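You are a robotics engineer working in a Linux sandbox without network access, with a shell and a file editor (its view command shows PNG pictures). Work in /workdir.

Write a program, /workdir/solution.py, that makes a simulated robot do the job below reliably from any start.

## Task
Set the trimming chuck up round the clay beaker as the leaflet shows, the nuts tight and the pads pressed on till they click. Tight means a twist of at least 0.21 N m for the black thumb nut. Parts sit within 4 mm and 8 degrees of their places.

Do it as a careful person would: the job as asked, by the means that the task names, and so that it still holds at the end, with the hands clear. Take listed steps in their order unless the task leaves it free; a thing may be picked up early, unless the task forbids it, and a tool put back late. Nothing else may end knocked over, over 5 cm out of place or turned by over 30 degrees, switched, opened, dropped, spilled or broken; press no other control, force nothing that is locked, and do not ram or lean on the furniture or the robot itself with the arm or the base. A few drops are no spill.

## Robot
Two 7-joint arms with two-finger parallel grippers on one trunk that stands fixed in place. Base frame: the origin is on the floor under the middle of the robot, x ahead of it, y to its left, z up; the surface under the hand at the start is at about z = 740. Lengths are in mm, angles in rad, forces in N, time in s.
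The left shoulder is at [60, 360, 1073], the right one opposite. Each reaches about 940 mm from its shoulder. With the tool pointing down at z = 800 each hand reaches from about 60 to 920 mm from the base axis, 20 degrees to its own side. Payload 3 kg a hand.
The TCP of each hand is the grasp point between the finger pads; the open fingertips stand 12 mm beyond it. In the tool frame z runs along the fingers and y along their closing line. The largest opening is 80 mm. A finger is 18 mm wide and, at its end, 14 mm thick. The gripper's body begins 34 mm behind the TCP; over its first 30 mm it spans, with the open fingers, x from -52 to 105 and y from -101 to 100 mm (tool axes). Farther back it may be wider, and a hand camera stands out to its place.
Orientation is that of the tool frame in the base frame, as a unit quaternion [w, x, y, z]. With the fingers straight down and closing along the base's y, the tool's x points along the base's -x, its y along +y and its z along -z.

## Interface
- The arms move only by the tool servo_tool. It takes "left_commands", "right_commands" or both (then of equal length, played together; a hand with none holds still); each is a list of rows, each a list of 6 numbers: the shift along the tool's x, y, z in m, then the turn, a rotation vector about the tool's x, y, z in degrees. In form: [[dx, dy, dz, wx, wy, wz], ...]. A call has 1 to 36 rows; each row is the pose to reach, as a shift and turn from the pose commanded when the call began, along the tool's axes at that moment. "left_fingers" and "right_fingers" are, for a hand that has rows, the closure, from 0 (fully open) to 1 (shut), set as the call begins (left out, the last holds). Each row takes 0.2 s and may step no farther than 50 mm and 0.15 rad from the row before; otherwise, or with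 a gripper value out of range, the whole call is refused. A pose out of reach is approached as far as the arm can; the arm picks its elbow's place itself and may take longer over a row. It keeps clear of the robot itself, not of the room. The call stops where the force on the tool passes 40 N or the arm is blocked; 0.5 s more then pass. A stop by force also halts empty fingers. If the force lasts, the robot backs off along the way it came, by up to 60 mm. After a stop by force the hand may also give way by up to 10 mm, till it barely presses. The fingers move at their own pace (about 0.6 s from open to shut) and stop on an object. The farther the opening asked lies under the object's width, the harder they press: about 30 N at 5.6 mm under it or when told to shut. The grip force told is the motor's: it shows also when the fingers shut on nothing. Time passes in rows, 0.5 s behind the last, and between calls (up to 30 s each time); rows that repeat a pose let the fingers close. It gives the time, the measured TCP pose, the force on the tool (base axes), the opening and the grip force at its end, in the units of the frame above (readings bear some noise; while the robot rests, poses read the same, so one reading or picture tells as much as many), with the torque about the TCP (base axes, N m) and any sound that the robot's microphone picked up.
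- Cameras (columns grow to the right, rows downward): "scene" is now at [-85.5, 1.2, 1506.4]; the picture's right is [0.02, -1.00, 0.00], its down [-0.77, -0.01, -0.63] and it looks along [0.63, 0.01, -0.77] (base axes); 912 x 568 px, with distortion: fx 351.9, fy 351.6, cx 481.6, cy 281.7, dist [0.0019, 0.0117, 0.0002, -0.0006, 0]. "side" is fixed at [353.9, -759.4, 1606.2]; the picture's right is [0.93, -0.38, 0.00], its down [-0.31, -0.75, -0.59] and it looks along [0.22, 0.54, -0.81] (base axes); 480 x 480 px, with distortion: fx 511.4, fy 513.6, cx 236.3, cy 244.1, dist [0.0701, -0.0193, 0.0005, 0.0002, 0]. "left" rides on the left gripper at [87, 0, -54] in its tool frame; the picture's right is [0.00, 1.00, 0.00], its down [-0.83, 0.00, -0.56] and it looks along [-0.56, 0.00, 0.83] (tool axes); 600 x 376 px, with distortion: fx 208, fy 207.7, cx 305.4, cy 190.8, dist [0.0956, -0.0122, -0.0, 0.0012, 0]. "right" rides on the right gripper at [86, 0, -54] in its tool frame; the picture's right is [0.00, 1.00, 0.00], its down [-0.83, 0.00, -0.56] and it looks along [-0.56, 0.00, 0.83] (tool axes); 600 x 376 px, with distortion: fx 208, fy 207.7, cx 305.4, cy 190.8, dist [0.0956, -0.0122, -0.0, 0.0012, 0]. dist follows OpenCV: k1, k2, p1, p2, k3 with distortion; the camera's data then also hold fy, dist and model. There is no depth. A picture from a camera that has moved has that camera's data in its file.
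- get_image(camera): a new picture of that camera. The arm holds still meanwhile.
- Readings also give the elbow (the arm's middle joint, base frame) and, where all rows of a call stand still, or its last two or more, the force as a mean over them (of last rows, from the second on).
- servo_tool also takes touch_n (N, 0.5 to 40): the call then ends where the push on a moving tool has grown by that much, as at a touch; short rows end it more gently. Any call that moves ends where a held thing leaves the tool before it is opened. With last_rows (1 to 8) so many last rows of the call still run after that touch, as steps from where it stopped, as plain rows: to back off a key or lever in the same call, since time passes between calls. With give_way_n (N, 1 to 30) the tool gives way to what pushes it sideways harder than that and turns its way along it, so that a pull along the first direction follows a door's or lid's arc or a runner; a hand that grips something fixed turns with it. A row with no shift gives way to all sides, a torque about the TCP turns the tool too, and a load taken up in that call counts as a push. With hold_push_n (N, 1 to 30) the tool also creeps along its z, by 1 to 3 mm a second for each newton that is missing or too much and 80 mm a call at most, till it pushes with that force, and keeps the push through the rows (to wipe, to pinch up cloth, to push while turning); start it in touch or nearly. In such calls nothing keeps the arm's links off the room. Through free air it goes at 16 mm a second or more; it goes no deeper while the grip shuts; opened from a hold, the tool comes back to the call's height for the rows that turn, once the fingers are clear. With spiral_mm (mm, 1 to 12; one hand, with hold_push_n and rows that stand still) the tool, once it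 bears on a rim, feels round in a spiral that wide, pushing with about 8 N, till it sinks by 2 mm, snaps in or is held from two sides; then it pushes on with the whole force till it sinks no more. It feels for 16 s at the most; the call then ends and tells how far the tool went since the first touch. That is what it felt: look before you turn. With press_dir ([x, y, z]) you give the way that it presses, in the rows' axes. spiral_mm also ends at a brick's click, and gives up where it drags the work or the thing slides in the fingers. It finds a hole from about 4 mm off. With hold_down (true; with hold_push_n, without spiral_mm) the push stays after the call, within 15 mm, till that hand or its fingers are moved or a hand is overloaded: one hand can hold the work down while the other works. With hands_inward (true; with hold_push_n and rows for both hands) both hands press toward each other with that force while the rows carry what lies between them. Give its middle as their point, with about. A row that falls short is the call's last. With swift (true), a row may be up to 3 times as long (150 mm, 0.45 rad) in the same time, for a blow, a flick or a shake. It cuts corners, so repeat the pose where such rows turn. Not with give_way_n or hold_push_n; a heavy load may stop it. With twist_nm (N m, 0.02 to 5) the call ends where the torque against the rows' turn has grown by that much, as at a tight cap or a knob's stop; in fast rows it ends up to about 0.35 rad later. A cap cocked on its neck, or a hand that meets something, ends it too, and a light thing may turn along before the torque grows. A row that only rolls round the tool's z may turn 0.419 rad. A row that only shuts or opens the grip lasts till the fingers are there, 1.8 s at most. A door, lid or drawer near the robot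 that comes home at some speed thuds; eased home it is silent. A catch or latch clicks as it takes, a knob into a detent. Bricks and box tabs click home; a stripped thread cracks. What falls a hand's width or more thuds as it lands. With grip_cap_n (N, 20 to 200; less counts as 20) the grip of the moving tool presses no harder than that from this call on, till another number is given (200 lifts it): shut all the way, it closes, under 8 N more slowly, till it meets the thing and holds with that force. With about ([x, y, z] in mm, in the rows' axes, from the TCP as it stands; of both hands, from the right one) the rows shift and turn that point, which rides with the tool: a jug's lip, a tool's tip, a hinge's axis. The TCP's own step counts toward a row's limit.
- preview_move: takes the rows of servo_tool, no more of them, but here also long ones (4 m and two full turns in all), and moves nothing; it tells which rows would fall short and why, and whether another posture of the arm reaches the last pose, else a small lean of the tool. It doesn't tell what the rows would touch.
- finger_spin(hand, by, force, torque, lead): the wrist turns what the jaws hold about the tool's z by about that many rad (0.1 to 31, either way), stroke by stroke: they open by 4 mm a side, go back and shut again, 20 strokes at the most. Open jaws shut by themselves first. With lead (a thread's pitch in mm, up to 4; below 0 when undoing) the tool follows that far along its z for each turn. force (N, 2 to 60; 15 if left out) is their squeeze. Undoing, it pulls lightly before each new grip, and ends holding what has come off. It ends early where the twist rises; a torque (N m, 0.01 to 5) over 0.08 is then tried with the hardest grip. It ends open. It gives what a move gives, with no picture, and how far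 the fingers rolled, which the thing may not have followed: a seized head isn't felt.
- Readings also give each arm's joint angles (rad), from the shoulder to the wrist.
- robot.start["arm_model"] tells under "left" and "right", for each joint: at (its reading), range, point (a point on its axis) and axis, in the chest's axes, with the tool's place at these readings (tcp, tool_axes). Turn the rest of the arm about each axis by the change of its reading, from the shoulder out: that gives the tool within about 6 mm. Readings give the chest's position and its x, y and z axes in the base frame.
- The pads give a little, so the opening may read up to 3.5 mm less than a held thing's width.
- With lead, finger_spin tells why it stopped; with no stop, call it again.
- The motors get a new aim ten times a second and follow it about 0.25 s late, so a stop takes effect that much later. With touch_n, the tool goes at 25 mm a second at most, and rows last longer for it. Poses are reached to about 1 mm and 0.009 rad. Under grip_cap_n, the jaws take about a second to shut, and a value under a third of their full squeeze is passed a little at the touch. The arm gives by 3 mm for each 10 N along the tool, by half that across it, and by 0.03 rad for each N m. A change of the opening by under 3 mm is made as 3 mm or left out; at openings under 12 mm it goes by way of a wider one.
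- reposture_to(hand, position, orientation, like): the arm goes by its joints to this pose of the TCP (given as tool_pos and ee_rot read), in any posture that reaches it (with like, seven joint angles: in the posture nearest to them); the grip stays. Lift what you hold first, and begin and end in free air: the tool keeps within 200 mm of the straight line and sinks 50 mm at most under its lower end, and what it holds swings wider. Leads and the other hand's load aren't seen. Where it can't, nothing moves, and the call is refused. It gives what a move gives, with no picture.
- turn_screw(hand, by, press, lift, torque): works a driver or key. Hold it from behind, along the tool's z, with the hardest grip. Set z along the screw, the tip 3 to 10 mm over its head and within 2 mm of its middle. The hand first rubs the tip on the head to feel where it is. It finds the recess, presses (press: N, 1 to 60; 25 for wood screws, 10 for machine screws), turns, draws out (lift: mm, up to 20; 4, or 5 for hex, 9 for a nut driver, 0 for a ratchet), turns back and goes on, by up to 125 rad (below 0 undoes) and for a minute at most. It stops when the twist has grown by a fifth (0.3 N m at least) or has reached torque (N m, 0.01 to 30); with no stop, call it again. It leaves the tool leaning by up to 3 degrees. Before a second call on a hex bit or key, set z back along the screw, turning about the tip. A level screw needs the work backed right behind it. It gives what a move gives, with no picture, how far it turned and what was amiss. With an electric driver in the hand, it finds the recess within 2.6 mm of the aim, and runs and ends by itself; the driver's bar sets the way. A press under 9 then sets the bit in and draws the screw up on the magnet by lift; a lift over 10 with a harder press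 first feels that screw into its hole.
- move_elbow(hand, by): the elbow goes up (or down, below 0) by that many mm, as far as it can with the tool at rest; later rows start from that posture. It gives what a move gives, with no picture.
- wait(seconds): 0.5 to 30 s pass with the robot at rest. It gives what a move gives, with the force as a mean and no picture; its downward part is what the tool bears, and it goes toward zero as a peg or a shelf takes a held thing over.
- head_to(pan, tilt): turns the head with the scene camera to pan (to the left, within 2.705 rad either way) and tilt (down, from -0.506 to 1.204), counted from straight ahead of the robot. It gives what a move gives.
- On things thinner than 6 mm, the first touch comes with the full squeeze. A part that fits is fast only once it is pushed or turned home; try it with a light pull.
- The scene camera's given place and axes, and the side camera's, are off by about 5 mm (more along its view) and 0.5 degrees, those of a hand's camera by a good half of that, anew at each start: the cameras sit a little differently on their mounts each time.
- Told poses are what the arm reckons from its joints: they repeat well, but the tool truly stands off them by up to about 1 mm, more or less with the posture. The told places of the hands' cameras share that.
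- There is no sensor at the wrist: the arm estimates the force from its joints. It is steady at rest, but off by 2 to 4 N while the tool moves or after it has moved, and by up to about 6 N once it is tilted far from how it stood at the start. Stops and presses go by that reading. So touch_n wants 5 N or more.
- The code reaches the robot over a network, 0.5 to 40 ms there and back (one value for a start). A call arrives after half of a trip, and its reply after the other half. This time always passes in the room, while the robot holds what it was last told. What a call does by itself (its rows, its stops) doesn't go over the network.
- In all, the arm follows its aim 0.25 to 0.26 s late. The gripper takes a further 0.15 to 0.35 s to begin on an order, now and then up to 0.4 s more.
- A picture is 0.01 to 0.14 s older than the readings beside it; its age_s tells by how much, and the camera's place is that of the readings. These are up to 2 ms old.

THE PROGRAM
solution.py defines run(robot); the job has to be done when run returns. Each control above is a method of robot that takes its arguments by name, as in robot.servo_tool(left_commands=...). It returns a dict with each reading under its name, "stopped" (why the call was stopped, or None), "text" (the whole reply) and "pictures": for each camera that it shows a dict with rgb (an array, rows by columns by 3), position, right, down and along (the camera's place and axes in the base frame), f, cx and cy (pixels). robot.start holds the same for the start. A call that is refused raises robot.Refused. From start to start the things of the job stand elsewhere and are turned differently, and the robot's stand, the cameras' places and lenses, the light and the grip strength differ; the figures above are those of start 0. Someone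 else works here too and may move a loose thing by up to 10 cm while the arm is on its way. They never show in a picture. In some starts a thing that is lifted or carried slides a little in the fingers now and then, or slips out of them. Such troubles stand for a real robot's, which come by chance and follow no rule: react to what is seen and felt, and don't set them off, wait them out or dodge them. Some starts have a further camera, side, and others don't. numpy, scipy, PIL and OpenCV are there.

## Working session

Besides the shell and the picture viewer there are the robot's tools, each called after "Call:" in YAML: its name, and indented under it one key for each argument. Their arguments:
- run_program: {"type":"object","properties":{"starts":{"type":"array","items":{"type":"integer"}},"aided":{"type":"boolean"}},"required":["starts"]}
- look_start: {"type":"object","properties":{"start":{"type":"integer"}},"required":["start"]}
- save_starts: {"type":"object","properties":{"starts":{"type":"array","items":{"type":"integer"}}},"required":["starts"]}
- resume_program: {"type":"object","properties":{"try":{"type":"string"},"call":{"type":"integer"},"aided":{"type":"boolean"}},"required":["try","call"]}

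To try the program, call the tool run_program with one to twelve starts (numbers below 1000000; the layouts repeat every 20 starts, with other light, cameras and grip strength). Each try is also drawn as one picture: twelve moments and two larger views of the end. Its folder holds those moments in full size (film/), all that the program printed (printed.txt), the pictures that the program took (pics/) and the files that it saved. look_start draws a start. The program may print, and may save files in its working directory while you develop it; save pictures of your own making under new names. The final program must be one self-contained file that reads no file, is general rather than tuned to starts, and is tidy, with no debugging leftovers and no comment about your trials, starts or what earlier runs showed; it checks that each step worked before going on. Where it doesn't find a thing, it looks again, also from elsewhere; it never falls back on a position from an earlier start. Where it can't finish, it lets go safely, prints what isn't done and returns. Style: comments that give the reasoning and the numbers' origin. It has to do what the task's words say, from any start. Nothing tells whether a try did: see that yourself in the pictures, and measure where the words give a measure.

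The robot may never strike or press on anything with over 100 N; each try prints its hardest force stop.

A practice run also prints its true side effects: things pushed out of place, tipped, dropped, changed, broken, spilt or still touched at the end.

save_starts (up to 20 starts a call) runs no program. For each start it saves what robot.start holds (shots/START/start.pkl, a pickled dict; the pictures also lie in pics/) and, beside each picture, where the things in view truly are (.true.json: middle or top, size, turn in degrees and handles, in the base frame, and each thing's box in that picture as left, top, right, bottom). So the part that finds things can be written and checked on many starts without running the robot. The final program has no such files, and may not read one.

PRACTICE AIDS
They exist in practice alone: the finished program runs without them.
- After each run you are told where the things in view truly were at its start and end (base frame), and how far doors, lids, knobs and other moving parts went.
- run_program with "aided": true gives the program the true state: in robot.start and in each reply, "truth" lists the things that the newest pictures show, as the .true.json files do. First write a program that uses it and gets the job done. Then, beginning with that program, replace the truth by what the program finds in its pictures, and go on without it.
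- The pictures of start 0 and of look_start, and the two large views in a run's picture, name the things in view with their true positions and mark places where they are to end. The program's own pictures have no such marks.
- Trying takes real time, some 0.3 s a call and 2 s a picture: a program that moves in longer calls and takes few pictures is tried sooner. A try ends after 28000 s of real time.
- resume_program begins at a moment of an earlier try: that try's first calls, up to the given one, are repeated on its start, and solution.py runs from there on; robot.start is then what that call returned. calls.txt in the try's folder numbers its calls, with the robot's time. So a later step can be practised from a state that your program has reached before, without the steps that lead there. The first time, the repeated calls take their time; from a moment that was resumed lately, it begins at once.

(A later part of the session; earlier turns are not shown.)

```bash
cd /workdir && ls && wc -l src/*.py && cat src/10_geometry.py
```

```text
ba.py
build.py
col.py
collect.py
crops.py
data
dev.py
exp1.py
exp2.py
exp3.py
fit0.py
lib0.py
meas.py
mont.py
pics
runs
shim.py
shots
shp.py
solution.py
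src
start0
t_find.py
t_plan.py
t_plate.py
tmp
  239 src/10_geometry.py
  117 src/20_parts.py
  240 src/30_vision.py
  104 src/40_arm.py
  249 src/50_finding.py
  193 src/60_planning.py
 1142 total
import collections
import functools
import itertools

import cv2
import numpy as np
from scipy import linalg, ndimage, spatial, stats
from scipy.spatial.transform import Rotation

# ----------------------------------------------------------------------------
# Geometry. Lengths are in mm, angles in degrees; a pose is a 4 x 4 matrix.
# ----------------------------------------------------------------------------

X, Y, Z = np.eye(3)


def unit(v):
    return v / np.maximum(np.linalg.norm(v, axis=-1, keepdims=True), 1e-9)


def turn(axis, degrees=1.0):
    """Rotation matrix about the axis by its length times the angle."""
    return Rotation.from_rotvec(np.radians(degrees) * np.asarray(axis, float)).as_matrix()


def turn_vector(matrix):
    return np.degrees(Rotation.from_matrix(matrix).as_rotvec())


def angle(a, b):
    return np.degrees(np.arccos(np.clip(np.sum(unit(a) * unit(b), -1), -1, 1)))


def heading(v):
    return np.degrees(np.arctan2(v[..., 1], v[..., 0]))


def swing(a, b):
    """The shortest rotation that takes direction a to direction b."""
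    axis = np.cross(a, b)
    if np.linalg.norm(axis) < 1e-6:
        axis = np.cross(a, X if abs(a[0]) < 0.9 else Y)
    return turn(unit(axis), angle(a, b))


def pose(position=(0, 0, 0), rotation=np.eye(3)):
    result = np.eye(4)
    result[:3, :3], result[:3, 3] = rotation, position
    return result


def shifted(frame, by):
    return pose(frame[:3, 3] + by, frame[:3, :3])


def inverse(frame):
    return pose(-frame[:3, 3] @ frame[:3, :3], frame[:3, :3].T)


def to_world(frame, points):
    return np.asarray(points) @ frame[:3, :3].T + frame[:3, 3]


def to_local(frame, points):
    return (np.asarray(points) - frame[:3, 3]) @ frame[:3, :3]


def steps(start, end, spacing):
    """Points in the middles of equal pieces of a line."""
    start, end = np.asarray(start, float), np.asarray(end, float)
    count = max(1, int(round(np.linalg.norm(end - start) / spacing + 0.03)))
    return start + (np.arange(count)[:, None] + 0.5) / count * (end - start)


# An edge is kept as samples: point, tangent, the normals of its two faces, and its kind.
# A smooth edge shows only where it is the outline, a crease also where both faces are seen.
SMOOTH, CREASE = 0, 1


def edge_samples(points, tangent, first, second, kind):
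    columns = [np.broadcast_to(c, points.shape) for c in (points, tangent, first, second)]
    return np.column_stack(columns + [np.full(len(points), kind)])


class Lathe:
    """A solid of revolution; its outline is a list of (radius, height), counter-clockwise."""

    GRID, MARGIN = 0.25, 12.0

    def __init__(self, outline, at=(0, 0, 0)):
        self.outline, self.at = np.array(outline, float), np.array(at, float)
        radius, heights = self.outline[:, 0].max(), self.outline[:, 1]
        self.low = self.at + (-radius, -radius, heights.min())
        self.high = self.at + (radius, radius, heights.max())
        self.table = None

    def edges(self, spacing, facets):
        start, end = self.outline, np.roll(self.outline, -1, 0)
        normals = unit((end - start)[:, ::-1] * (1, -1))

        def ring(rz, phi):
            return np.stack([rz[0] * np.cos(phi), rz[0] * np.sin(phi), rz[1] + 0 * phi], -1)

        found = []
        for i, corner in enumerate(start):
            if corner[0] > 0:
                count = max(12, int(round(2 * np.pi * corner[0] / spacing)))
                phi = np.arange(count) * 2 * np.pi / count
                kind = CREASE if angle(normals[i - 1], normals[i]) > 25 else SMOOTH
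                found.append(edge_samples(self.at + ring(corner, phi), ring((1, 0), phi + np.pi / 2),
                                          ring(normals[i - 1], phi), ring(normals[i], phi), kind))
            if normals[i, 0] > 0.3:
                half = np.pi / facets
                phi = np.arange(facets) * 2 * half
                for rz in steps(corner, end[i], spacing):
                    found.append(edge_samples(self.at + ring(rz, phi), ring(unit(end[i] - corner), phi),
                                              ring(normals[i], phi - half), ring(normals[i], phi + half), SMOOTH))
        return np.vstack(found)

    def distance(self, points):
        """Signed distance, looked up in a table over radius and height."""
        origin = np.array([0, self.outline[:, 1].min() - self.MARGIN])
        if self.table is None:
            corners = (self.outline - origin) / self.GRID
            inside = np.zeros((corners.max(0) + self.MARGIN / self.GRID).astype(int)[::-1], np.uint8)
            cv2.fillPoly(inside, [np.round(corners).astype(np.int32)], 1)
            self.table = self.GRID * (ndimage.distance_transform_edt(1 - inside)
                                      - np.maximum(ndimage.distance_transform_edt(inside) - 1, 0))
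        p = points - self.at
        cell = np.stack([p[..., 2] - origin[1], np.hypot(p[..., 0], p[..., 1])], -1) / self.GRID
        held = np.clip(np.round(cell), 0, np.array(self.table.shape) - 1)
        index = held.astype(int)
        return np.where(np.abs(cell - held).max(-1) > 1,
                        self.MARGIN + self.GRID * np.linalg.norm(cell - held, axis=-1),
                        self.table[index[..., 0], index[..., 1]])


class Block:
    """A box between two corners, in a frame of its own. Bores (x, radius) run along its z."""

    def __init__(self, low, high, frame=np.eye(4), bores=()):
        low, high = np.minimum(low, high), np.maximum(low, high)
        self.half, self.frame, self.bores = (high - low) / 2, frame @ pose((low + high) / 2), bores
        self.bore_origin = -(low + high) / 2 * X
        corners = to_world(self.frame, self.half * list(itertools.product((-1, 1), repeat=3)))
        self.low, self.high = corners.min(0), corners.max(0)

    def edges(self, spacing, facets):
        found = []
        for along, a, b in ((X, Y, Z), (Y, Z, X), (Z, X, Y)):
            for first, second in itertools.product((a, -a), (b, -b)):
                middle, reach = (first + second) * self.half, along * self.half
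                found.append(edge_samples(steps(middle - reach, middle + reach, spacing), along, first, second, CREASE))
        for (x, radius), face in itertools.product(self.bores, (Z, -Z)):
            phi = np.arange(facets // 2) * 4 * np.pi / facets
            out = np.column_stack([np.cos(phi), np.sin(phi), 0 * phi])
            rim = self.bore_origin + x * X + radius * out + face * self.half
            found.append(edge_samples(rim, np.cross(Z, out), face, face, CREASE))
        found = np.vstack(found)
        found[:, :12] = (found[:, :12].reshape(-1, 3) @ self.frame[:3, :3].T).reshape(-1, 12)
        found[:, :3] += self.frame[:3, 3]
        return found

    def distance(self, points):
        p = to_local(self.frame, points)
        over = np.abs(p) - self.half
        result = np.linalg.norm(np.maximum(over, 0), axis=-1) + np.minimum(over.max(-1), 0)
        for x, radius in self.bores:
            result = np.maximum(result, radius - np.hypot(p[..., 0] - self.bore_origin[0] - x, p[..., 1]))
        return result

    def skin(self, spacing):
        """Points all over the surface."""
        axes = [np.linspace(-h, h, int(np.ceil(2 * h / spacing)) + 1) for h in self.half]
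        points = np.stack(np.meshgrid(*axes), -1).reshape(-1, 3)
        return to_world(self.frame, points[(np.abs(points) > self.half - 1e-6).any(1)])


class Heap:
    """Something crumpled, known only by the cells of a level grid that it covers. It rises from its border."""

    def __init__(self, grid, covered, slope):
        self.low, self.cell = grid[0, 0], grid[1, 0, 0] - grid[0, 0, 0]
        self.heights = slope * self.cell * ndimage.distance_transform_edt(covered)
        self.high = grid[-1, -1] + self.heights.max() * Z

    def distance(self, points):
        p = points - self.low
        i, j = (np.clip(np.round(p[..., k] / self.cell), 0, self.heights.shape[k] - 1).astype(int) for k in (0, 1))
        return np.where(self.heights[i, j] > 0, p[..., 2] - self.heights[i, j], np.inf)


class Shape:
    """A union of solids, with samples of its edges for fitting it to pictures."""

    def __init__(self, *solids, spacing=1.5):
        self.solids, self.spacing = solids, spacing
        self.low, self.high = np.min([s.low for s in solids], 0), np.max([s.high for s in solids], 0)
        self.middle, self.radius = (self.low + self.high) / 2, np.linalg.norm(self.high - self.low) / 2
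        self.sampled = {}

    def edges(self, coarse=False):
        if coarse not in self.sampled:
            spacing, facets = (2 * self.spacing, 24) if coarse else (self.spacing, 60)
            self.sampled[coarse] = np.vstack([s.edges(spacing, facets) for s in self.solids])
        return self.sampled[coarse]

    def hulls(self):
        """For each solid, the points that span it."""
        clouds = [solid.edges(self.spacing, 12)[:, :3] for solid in self.solids]
        return [cloud[spatial.ConvexHull(cloud).vertices] for cloud in clouds]

    def distance(self, points):
        return np.min([s.distance(points) for s in self.solids], 0)


class Body:
    """A shape somewhere in the room."""

    def __init__(self, shape, frame, kind=None):
        self.shape, self.frame, self.kind = shape, frame, kind

    @property
    def middle(self):
        return to_world(self.frame, self.shape.middle)

    @property
    def axis(self):
        return self.frame[:3, 2]

    def distance(self, points, within=np.inf):
        """Signed distance of the points; those clearly farther off than `within` get that value."""
        local = to_local(self.frame, points)
        near = ((local > self.shape.low - within) & (local < self.shape.high + within)).all(-1)
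        result = np.full(local.shape[:-1], float(within))
        if near.any():
            result[near] = np.minimum(self.shape.distance(local[near]), within)
        return result
```

```bash
cd /workdir && cat src/20_parts.py src/30_vision.py
```

```text
# ----------------------------------------------------------------------------
# The kit and the gripper, as measured in pictures.
# A part's origin is the middle of its foot, and its z points up once it is set up.
# ----------------------------------------------------------------------------

TABLE_TOP, BOARD_TOP, PLATE_TOP = 740.0, 752.0, 780.7
SEAT = 1.3  # parts come to rest this far above the plate's top as the cameras see it
STUD_CIRCLE, STUD_HEIGHT, PIN_HEIGHT = 94.3, 44.5, 30.2
JAW_STUD_HOLE, JAW_POST_HOLE = 22.5, -29.1
STATIONS = [pose(rotation=turn(Z, degrees)) for degrees in (0, 120, 240)]


def lathe(*outline):
    return Shape(Lathe(outline))


def rod(radius, height, at=(0, 0, 0)):
    return Lathe([(0, 0), (radius, 0), (radius, height - 1), (radius - 1, height), (0, height)], at)


PLATE = Shape(Lathe([(0, -11.4), (120, -11.4), (120, 0), (0, 0)]), rod(4, PIN_HEIGHT),
              *[rod(3.9, STUD_HEIGHT, to_world(station, STUD_CIRCLE * X)) for station in STATIONS],
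              *[Block((45.9, side * 15.4, 0), (109.6, side * 18, 5), station) for station in STATIONS for side in (1, -1)],
              spacing=3)


def ramp(value, low, high):
    return np.clip((value - low) / (high - low), 0, 1)


# How well a pixel fits a colour, from 0 to 1. Red and yellow are log ratios of red to green and of green
# to blue, with the plate as white (the bench's wood has about 0.17 and 0.22); light is the log ratio to the wood.
COLOURS = {
    'blue': lambda red, yellow, light: ramp(-yellow, 0.1, 0.3) * ramp(-red, 0, 0.15),
    'red': lambda red, yellow, light: ramp(red, 0.5, 0.7),
    'orange': lambda red, yellow, light: ramp(red, 0.35, 0.5),
    'brass': lambda red, yellow, light: ramp(yellow - red, 0.45, 0.7),
    'tan': lambda red, yellow, light: (ramp(red + yellow, 0.55, 0.72) * ramp(-red, -0.7, -0.55)
                                       * ramp(red - yellow, -0.9, -0.7)),
    'grey': lambda red, yellow, light: ramp(-red - yellow, -0.27, -0.15) * ramp(yellow, -0.25, -0.12),
    'black': lambda red, yellow, light: COLOURS['grey'](red, yellow, light) * ramp(-light, -0.1, 0.2),
    'white': lambda red, yellow, light: ramp(-red - yellow, -0.42, -0.25) * ramp(light, 0.15, 0.4),
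}


class Kind:
    """A kind of part. The fingers hold it by a band of heights, where it is widest, with the TCP at one of `grips`."""

    def __init__(self, name, count, colour, shape, width, band, grips, reversible=False):
        self.name, self.count, self.colour, self.shape = name, count, colour, shape
        self.width, self.band, self.grips, self.reversible = width, band, grips, reversible


MAT = Kind('cork mat', 1, 'tan', lathe((4.6, 0), (28.8, 0), (28.8, 11), (4.6, 11)),
           width=58, band=(0, 12), grips=(14,), reversible=True)
CONE = Kind('cone', 1, 'tan', lathe((4.5, 0), (22.5, 0), (22.5, 12), (15.5, 36.8), (4.5, 36.8)),
            width=45, band=(0, 13), grips=(15,))
JAW = Kind('jaw', 3, 'blue',
           Shape(Block((-40.5, -14, 0), (40.5, 14, 17.6), bores=((JAW_POST_HOLE, 5.3), (JAW_STUD_HOLE, 4.6)))),
           width=28, band=(0, 18), grips=(18.5,), reversible=True)
WASHER = Kind('washer', 3, 'white', lathe((5.1, 0), (12, 0), (12, 3.4), (5.1, 3.4)),
              width=24, band=(0, 4), grips=(10.5, 8), reversible=True)
NUT = Kind('thumb nut', 3, 'black', lathe((3.9, 0), (8.5, 0), (8.5, 5.8), (14.7, 5.8), (14.7, 16.7), (3.9, 16.7)),
           width=29, band=(6, 17), grips=(15,))
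POST = Kind('post', 3, 'grey', lathe((0, 0), (3.8, 0), (4.85, 1.2), (4.85, 68.8), (3.8, 70), (0, 70)),
            width=10, band=(1, 69), grips=(58,), reversible=True)
PAD = Kind('pad', 3, 'red',
           lathe((5.5, 0), (10, 0), (11.45, 0.8), (11.45, 21.9), (9.3, 26.1), (0, 26.1), (0, 16), (5.5, 16)),
           width=23, band=(1, 22), grips=(16, 22))
BEAKER = Kind('beaker', 1, 'grey',
              lathe((24.5, 0), (28.8, 0), (28.8, 76), (22, 88), (16.3, 88), (16.3, 82), (0, 82), (0, 76), (24.5, 72)),
              width=57.5, band=(0, 76), grips=(80, 68))
SPINNER = Kind('spinner', 1, 'brass',
               lathe((0, 0), (14.1, 0), (14.1, 16.3), (12.6, 19.4), (7.9, 19.4), (6.5, 17.4), (0, 17.4)),
               width=28, band=(0, 16), grips=(19,))

# The kit's board, round the plate's middle, with the rack for the posts and the pegs for the washers.
BOARD_LOW, BOARD_HIGH = np.array([-180, -370]), np.array([140, 370])
RACK_HOLES = [(90, y, 0) for y in (-190, -245, -300)]
PEGS = [(15, y, 0) for y in (-170, -220, -270)]
RACK = Shape(Block((70, -324, 0), (110, -166, 22)))
PEG = lathe((0, 0), (7, 0), (7, 12), (3.5, 12), (3.5, 19), (0, 19))
# The leaflet is an A3 card that leans back by 34 degrees; the block is a little larger and steeper.
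LEAFLET = Shape(Block((0, -225, 0), (40, 225, 315), pose(rotation=turn(Y, 31))), spacing=50)


@functools.cache
def fingers(opening):
    """Both fingers in the tool frame: the pads, and the shanks that splay out behind them."""
    pieces = ((9, 0, 14, -7, 12), (10, 4, 22, -20, -7), (11, 10, 27, -36, -20))
    return Shape(*[Block((-x, side * (opening / 2 + inner), back), (x, side * (opening / 2 + outer), front))
                   for x, inner, outer, back, front in pieces for side in (1, -1)])


# The gripper's body, the box on its back, the camera, its stalk and the wrist's flange.
HAND = Shape(Block((-24, -102, -60), (24, 102, -34)), Block((-31, -102, -113), (31, 102, -60)),
             Block((-52, -17, -84), (-25, 17, -47)),
             Block((-14, -21, -14), (14, 21, 14), pose((95, 0, -67), turn(Y, -34))),
             Block((-40, -12, -8), (30, 12, 8), pose((62, 0, -82), turn(Y, -25))),
             Block((-42, -42, -160), (42, 42, -113)))
HAND_SKIN = np.vstack([block.skin(9) for block in HAND.solids])


@functools.cache
def finger_skin(opening):
    return np.vstack([block.skin(4.7) for block in fingers(opening).solids])


def finger_edges(opening):
    """The lines on the finger pads that the hand's own camera sees clearly, as edge samples."""
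    lines = (((8.54, 1.5, 9.72), (8.54, 12, 9.72)), ((-8.54, 3, -5.56), (-8.54, 7, -5.56)),
             ((8.54, 9.46, -2.5), (8.54, 9.46, 10.5)), ((-7, 8.2, -5.56), (7, 8.2, -5.56)),
             ((8.54, 14.5, -2.5), (8.54, 14.3, 10.5)))
    ends = [(np.array(line) + opening / 2 * Y) * (1, side, 1) for line in lines for side in (1, -1)]
    return np.vstack([edge_samples(np.linspace(a, b, 10), unit(b - a), X, X, CREASE) for a, b in ends])


# ----------------------------------------------------------------------------
# Fitting shapes to pictures
# ----------------------------------------------------------------------------

# Edges are sought in brightness and two colour differences. The latter count more,
# because shadows and wood grain hardly show in them.
EDGE_CHANNELS = np.array([[0.3, 0.5, 0.2], [0.9, -0.9, 0.0], [-0.4, -0.4, 0.8]], np.float32)


def told_camera(picture):
    axes = np.column_stack([picture['right'], picture['down'], picture['along']])
    return pose(picture['position'], Rotation.from_matrix(axes).as_matrix())


def sample(image, uv):
    """The image at sub-pixel places, for any array of places."""
    flat = uv.reshape(-1, 2).astype(np.float32)
    padded = np.resize(flat, (-(-len(flat) // 1024), 1024, 2))
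    values = cv2.remap(image, padded, None, cv2.INTER_LINEAR, borderMode=cv2.BORDER_REPLICATE)
    return values.reshape((-1,) + image.shape[2:])[:len(flat)].reshape(uv.shape[:-1] + image.shape[2:])


class View:
    """A picture with its camera; for a hand's camera also the tool's pose and the fingers, which hide things."""

    def __init__(self, picture, tool=None, mount=None, opening=0.0, white=np.ones(3)):
        self.frame = told_camera(picture) if tool is None else tool @ mount
        self.tool, self.opening, self.white, self.tints = tool, opening, white, {}
        self.screens = [] if tool is None else [Body(fingers(round(opening)), tool)]
        self.focal = np.array([picture['f'], picture.get('fy', picture['f'])])
        self.centre = np.array([picture['cx'], picture['cy']])
        self.lens = np.array(picture.get('dist', np.zeros(5)), float)
        self.rgb = np.asarray(picture['rgb'])
        self.size = np.array(self.rgb.shape[1::-1])
        self.channels = cv2.GaussianBlur(self.rgb.astype(np.float32) @ EDGE_CHANNELS.T, (0, 0), 0.6)

    @property
    def eye(self):
        return self.frame[:3, 3]

    def project(self, points):
        p = to_local(self.frame, points)
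        x, y = (p[..., i] / np.maximum(p[..., 2], 1e-3) for i in (0, 1))
        k1, k2, p1, p2, k3 = self.lens
        r2 = np.minimum(x * x + y * y, 4.0)  # the lens's polynomial folds back far outside the picture
        gain = 1 + r2 * (k1 + r2 * (k2 + r2 * k3))
        x, y = np.clip(x, -4, 4), np.clip(y, -4, 4)
        bent = [x * gain + 2 * p1 * x * y + p2 * (r2 + 2 * x * x), y * gain + 2 * p2 * x * y + p1 * (r2 + 2 * y * y)]
        return np.stack(bent, -1) * self.focal + self.centre

    def likeness(self, colour):
        """A picture of how well each pixel fits the colour."""
        key = colour, tuple(self.white)
        if key not in self.tints:
            logs = np.log(cv2.GaussianBlur(self.rgb.astype(np.float32), (0, 0), 0.8) / self.white + 6)
            red, yellow = logs[..., 0] - logs[..., 1], logs[..., 1] - logs[..., 2]
            wood = (np.abs(red - 0.17) < 0.08) & (np.abs(yellow - 0.22) < 0.13)
            light = logs[..., 1] - np.median(logs[..., 1][wood] if wood.mean() > 0.02 else logs[..., 1])
            self.tints[key] = COLOURS[colour](red, yellow, light).astype(np.float32)
        return self.tints[key]

    def cover(self, bodies, grown=0):
        """A picture that is 1 where these bodies would be seen."""
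        mask = np.zeros(self.size[::-1], np.uint8)
        for body in bodies:
            for points in body.shape.hulls:
                points = to_world(body.frame, points)
                points = points[to_local(self.frame, points)[:, 2] > 5]
                if len(points) > 2:
                    cv2.fillConvexPoly(mask, cv2.convexHull(np.round(8 * self.project(points)).astype(np.int32)), 1, shift=3)
        return cv2.dilate(mask, np.ones((2 * grown + 1,) * 2)) if grown else mask

    def contains(self, uv, margin=3):
        return ((uv > margin) & (uv < self.size - 1 - margin)).all(-1)

    def hidden(self, points, bodies, margin=-0.3):
        """Which points lie behind one of the bodies, or come within the margin of doing so."""
        result = np.zeros(len(points), bool)
        length = np.linalg.norm(self.eye - points, axis=1)
        way = (self.eye - points) / length[:, None]
        for body in bodies:
            along = np.sum((body.middle - points) * way, 1)
            miss = np.linalg.norm(points + along[:, None] * way - body.middle, axis=1)
            reach = body.shape.radius + max(margin, 0)
            ask = np.flatnonzero((miss < reach) & (along > -reach) & ~result)
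            if len(ask):
                first = np.maximum(along[ask] - reach, 1.0 + 2 * max(margin, 0))
                last = np.maximum(np.minimum(along[ask] + reach, length[ask]), first)
                t = np.linspace(first, last, min(int(reach) + 8, 90), axis=1)
                path = points[ask, None] + t[..., None] * way[ask, None]
                result[ask] = body.distance(path, within=max(margin, 0) + 0.1).min(1) < margin
        return result

    def visible_edges(self, body, others=(), coarse=False):
        """Indices of the body's edge samples that this view shows."""
        edges = body.shape.edges(coarse)
        toward = to_local(body.frame, self.eye) - edges[:, :3]
        first, second = (np.sum(toward * edges[:, i:i + 3], 1) > 0 for i in (6, 9))
        index = np.flatnonzero(np.where(edges[:, 12] == CREASE, first | second, first ^ second))
        points = to_world(body.frame, edges[index, :3])
        keep = self.contains(self.project(points))
        keep[keep] = ~self.hidden(points[keep], [body])
        keep[keep] = ~self.hidden(points[keep], [b for b in [*others, *self.screens] if b.shape is not body.shape
                                                 or not np.allclose(b.frame, body.frame)], margin=0.7)
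        return index[keep]

    def edge_marks(self, frame, edges, reach):
        """Looks across each edge sample for the picture's edge, about `reach` pixels either way.

        Gives the sample's place, the pixels that it crosses per mm of motion (a vector),
        the pixels to go, and how clear that edge is, from 0 to 1.
        """
        points = to_world(frame, edges[:, :3])
        uv = self.project(points)
        slopes = np.stack([self.project(points + 0.1 * axis) - uv for axis in (X, Y, Z)], -1) / 0.1
        tangent = unit(np.einsum('nij,nj->ni', slopes, edges[:, 3:6] @ frame[:3, :3].T))
        normal = tangent[:, ::-1] * (1, -1)
        count = int(np.ceil(4 * reach)) + 3
        offsets = np.arange(-count, count + 1) * 0.5
        line = uv[:, None] + offsets[:, None] * normal[:, None]
        profile = sum(sample(self.channels, line + side * tangent[:, None]) for side in (-1, 0, 1)) / 3
        # A step counts relative to the brightness round it, so shaded edges weigh as lit ones do.
        step = np.linalg.norm(profile[:, 2:] - profile[:, :-2], axis=2) / (profile[..., 0].mean(1)[:, None] + 25)
        peak = (step[:, 1:-1] >= step[:, 2:]) & (step[:, 1:-1] > step[:, :-2])
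        merit = peak * np.sqrt(step[:, 1:-1]) * np.exp(-0.5 * (offsets[2:-2] / reach) ** 2)
        best, rows = merit.argmax(1), np.arange(len(points))
        before, top, after = (step[rows, best + i] for i in range(3))
        offset = offsets[best + 2] + 0.25 * np.clip((after - before) / np.maximum(2 * top - before - after, 1e-6), -1, 1)
        clarity = peak[rows, best] * top ** 2 / (top ** 2 + 0.05 ** 2)
        return points, np.einsum('ni,nij->nj', normal, slopes), offset, clarity


def motion_rows(points, gain, origin):
    """Pixels crossed per mm of shift along, and per degree of turn about, the base axes at the origin."""
    return np.column_stack([gain, np.radians(np.cross(points - origin, gain))])


def moved(frame, motion, origin):
    rotation = turn(motion[3:])
    return pose(origin + motion[:3] + rotation @ (frame[:3, 3] - origin), rotation @ frame[:3, :3])


def robust_solve(rows, offsets, clarity, reach, stiffness, strain):
    """Least squares in which stray edges fade out and springs hold the motion near -strain."""
    motion = np.zeros(rows.shape[1])
    for scale in (1.0, 0.7, 0.5, 0.4):
        # Neighbouring samples err together, so each counts as a measure of only 1.2 pixels' worth.
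        weights = clarity / (1 + ((offsets - rows @ motion) / (scale * reach)) ** 2) ** 2 / 1.2 ** 2
        weighted = rows.T * weights
        motion = np.linalg.solve(weighted @ rows + stiffness, weighted @ offsets - stiffness @ strain)
    return motion, weighted @ rows + stiffness


def springs(shift, rotation, axes=np.eye(3)):
    """Stiffness of a belief that is good to so many mm along, and degrees about, these axes."""
    result = np.zeros((6, 6))
    for block, spread in ((slice(0, 3), shift), (slice(3, 6), rotation)):
        result[block, block] = axes / np.broadcast_to(spread, 3) ** 2 @ axes.T
    return result


def strain_of(frame, rest, middle):
    """How far a body has shifted and turned from its pose of rest, at its middle."""
    return np.r_[to_world(frame, middle) - to_world(rest, middle), turn_vector(frame[:3, :3] @ rest[:3, :3].T)]


def fit(body, views, stiffness, others=(), reaches=(3, 2, 1.3, 1), coarse=False, rest=None):
    """The body, moved till its edges lie on those of the pictures. Springs tie it to where it was."""
    rest = body.frame if rest is None else rest
    body, edges = Body(body.shape, body.frame, body.kind), body.shape.edges(coarse)
    for reach in reaches:
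        marks = [view.edge_marks(body.frame, edges[index], reach)
                 for view in views if len(index := view.visible_edges(body, others, coarse))]
        if not marks:
            break
        points, gain, offsets, clarity = (np.concatenate(column) for column in zip(*marks))
        motion, _ = robust_solve(motion_rows(points, gain, body.middle), offsets, clarity, reach, stiffness,
                                 strain_of(body.frame, rest, body.shape.middle))
        body.frame = moved(body.frame, motion, body.middle)
    return body


def agreement(body, views, others=(), coarse=False, slack=0.7):
    """The share of the body's visible edges that the pictures bear out, to about `slack` pixels."""
    edges = body.shape.edges(coarse)
    marks = [view.edge_marks(body.frame, edges[index], 2 * slack)[2:]
             for view in views if len(index := view.visible_edges(body, others, coarse))]
    if not marks:
        return 0.0
    offsets, clarity = (np.concatenate(column) for column in zip(*marks))
    return np.sum(clarity * np.exp(-0.5 * (offsets / slack) ** 2)) / (len(offsets) + 5)


def calibrate(views, mount, plate):
    """The true mount of a hand camera and the plate's pose, from views of the plate and the fingers.

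    The fingers tie the camera to the tool; the plate, seen from several sides, fixes its turn.
    """
    told, first = mount, pose((*plate.frame[:2, 3], PLATE_TOP), turn(Z, heading(plate.frame[:3, 0])))
    stiffness = linalg.block_diag(springs(3, 0.25), springs((8, 8, 0.07), (0.03, 0.03, 3)))
    plate, edges = Body(PLATE, first), PLATE.edges()

    def camera_rows(view, points, gain):
        rows = -motion_rows(points, gain, view.eye)
        return (rows.reshape(-1, 3) @ view.tool[:3, :3]).reshape(-1, 6)

    def finger_match(shift):
        total = 0
        for view in views:
            view.frame = view.tool @ mount
            _, _, offsets, clarity = view.edge_marks(view.tool @ pose(-shift), finger_edges(view.opening), 1.5)
            total += np.sum(clarity * np.exp(-0.5 * (offsets / 1.2) ** 2))
        return total

    for stage, reach in enumerate((9, 7, 5, 4, 3, 2, 2, 1.5, 1.2, 1, 1)):
        if stage == 5:
            # The fingers' lines lie close together, so first try shifts across the line of sight.
            trials = [mount[:3, :3] @ (a, b, 0) for a in np.arange(-4, 4.1) for b in np.arange(-6, 6.1)]
            mount = shifted(mount, max(trials, key=finger_match))
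        rows, offsets, clarity = [], [], []
        for view in views:
            view.frame = view.tool @ mount
            points, gain, offset, clear = view.edge_marks(plate.frame, edges[view.visible_edges(plate)], reach)
            rows.append(np.hstack([camera_rows(view, points, gain), motion_rows(points, gain, plate.frame[:3, 3])]))
            offsets.append(offset)
            clarity.append(clear)
            if stage >= 5:
                points, gain, offset, clear = view.edge_marks(view.tool, finger_edges(view.opening), reach)
                rows.append(np.hstack([camera_rows(view, points, gain), np.zeros((len(points), 6))]))
                offsets.append(offset)
                clarity.append(3 * clear)
        strain = np.r_[strain_of(mount, told, np.zeros(3)), strain_of(plate.frame, first, np.zeros(3))]
        motion, _ = robust_solve(np.vstack(rows), np.concatenate(offsets), np.concatenate(clarity), reach, stiffness, strain)
        mount = moved(mount, motion[:6], mount[:3, 3])
        plate.frame = moved(plate.frame, motion[6:], plate.frame[:3, 3])
    for view in views:
        view.frame = view.tool @ mount
    return mount, plate
```

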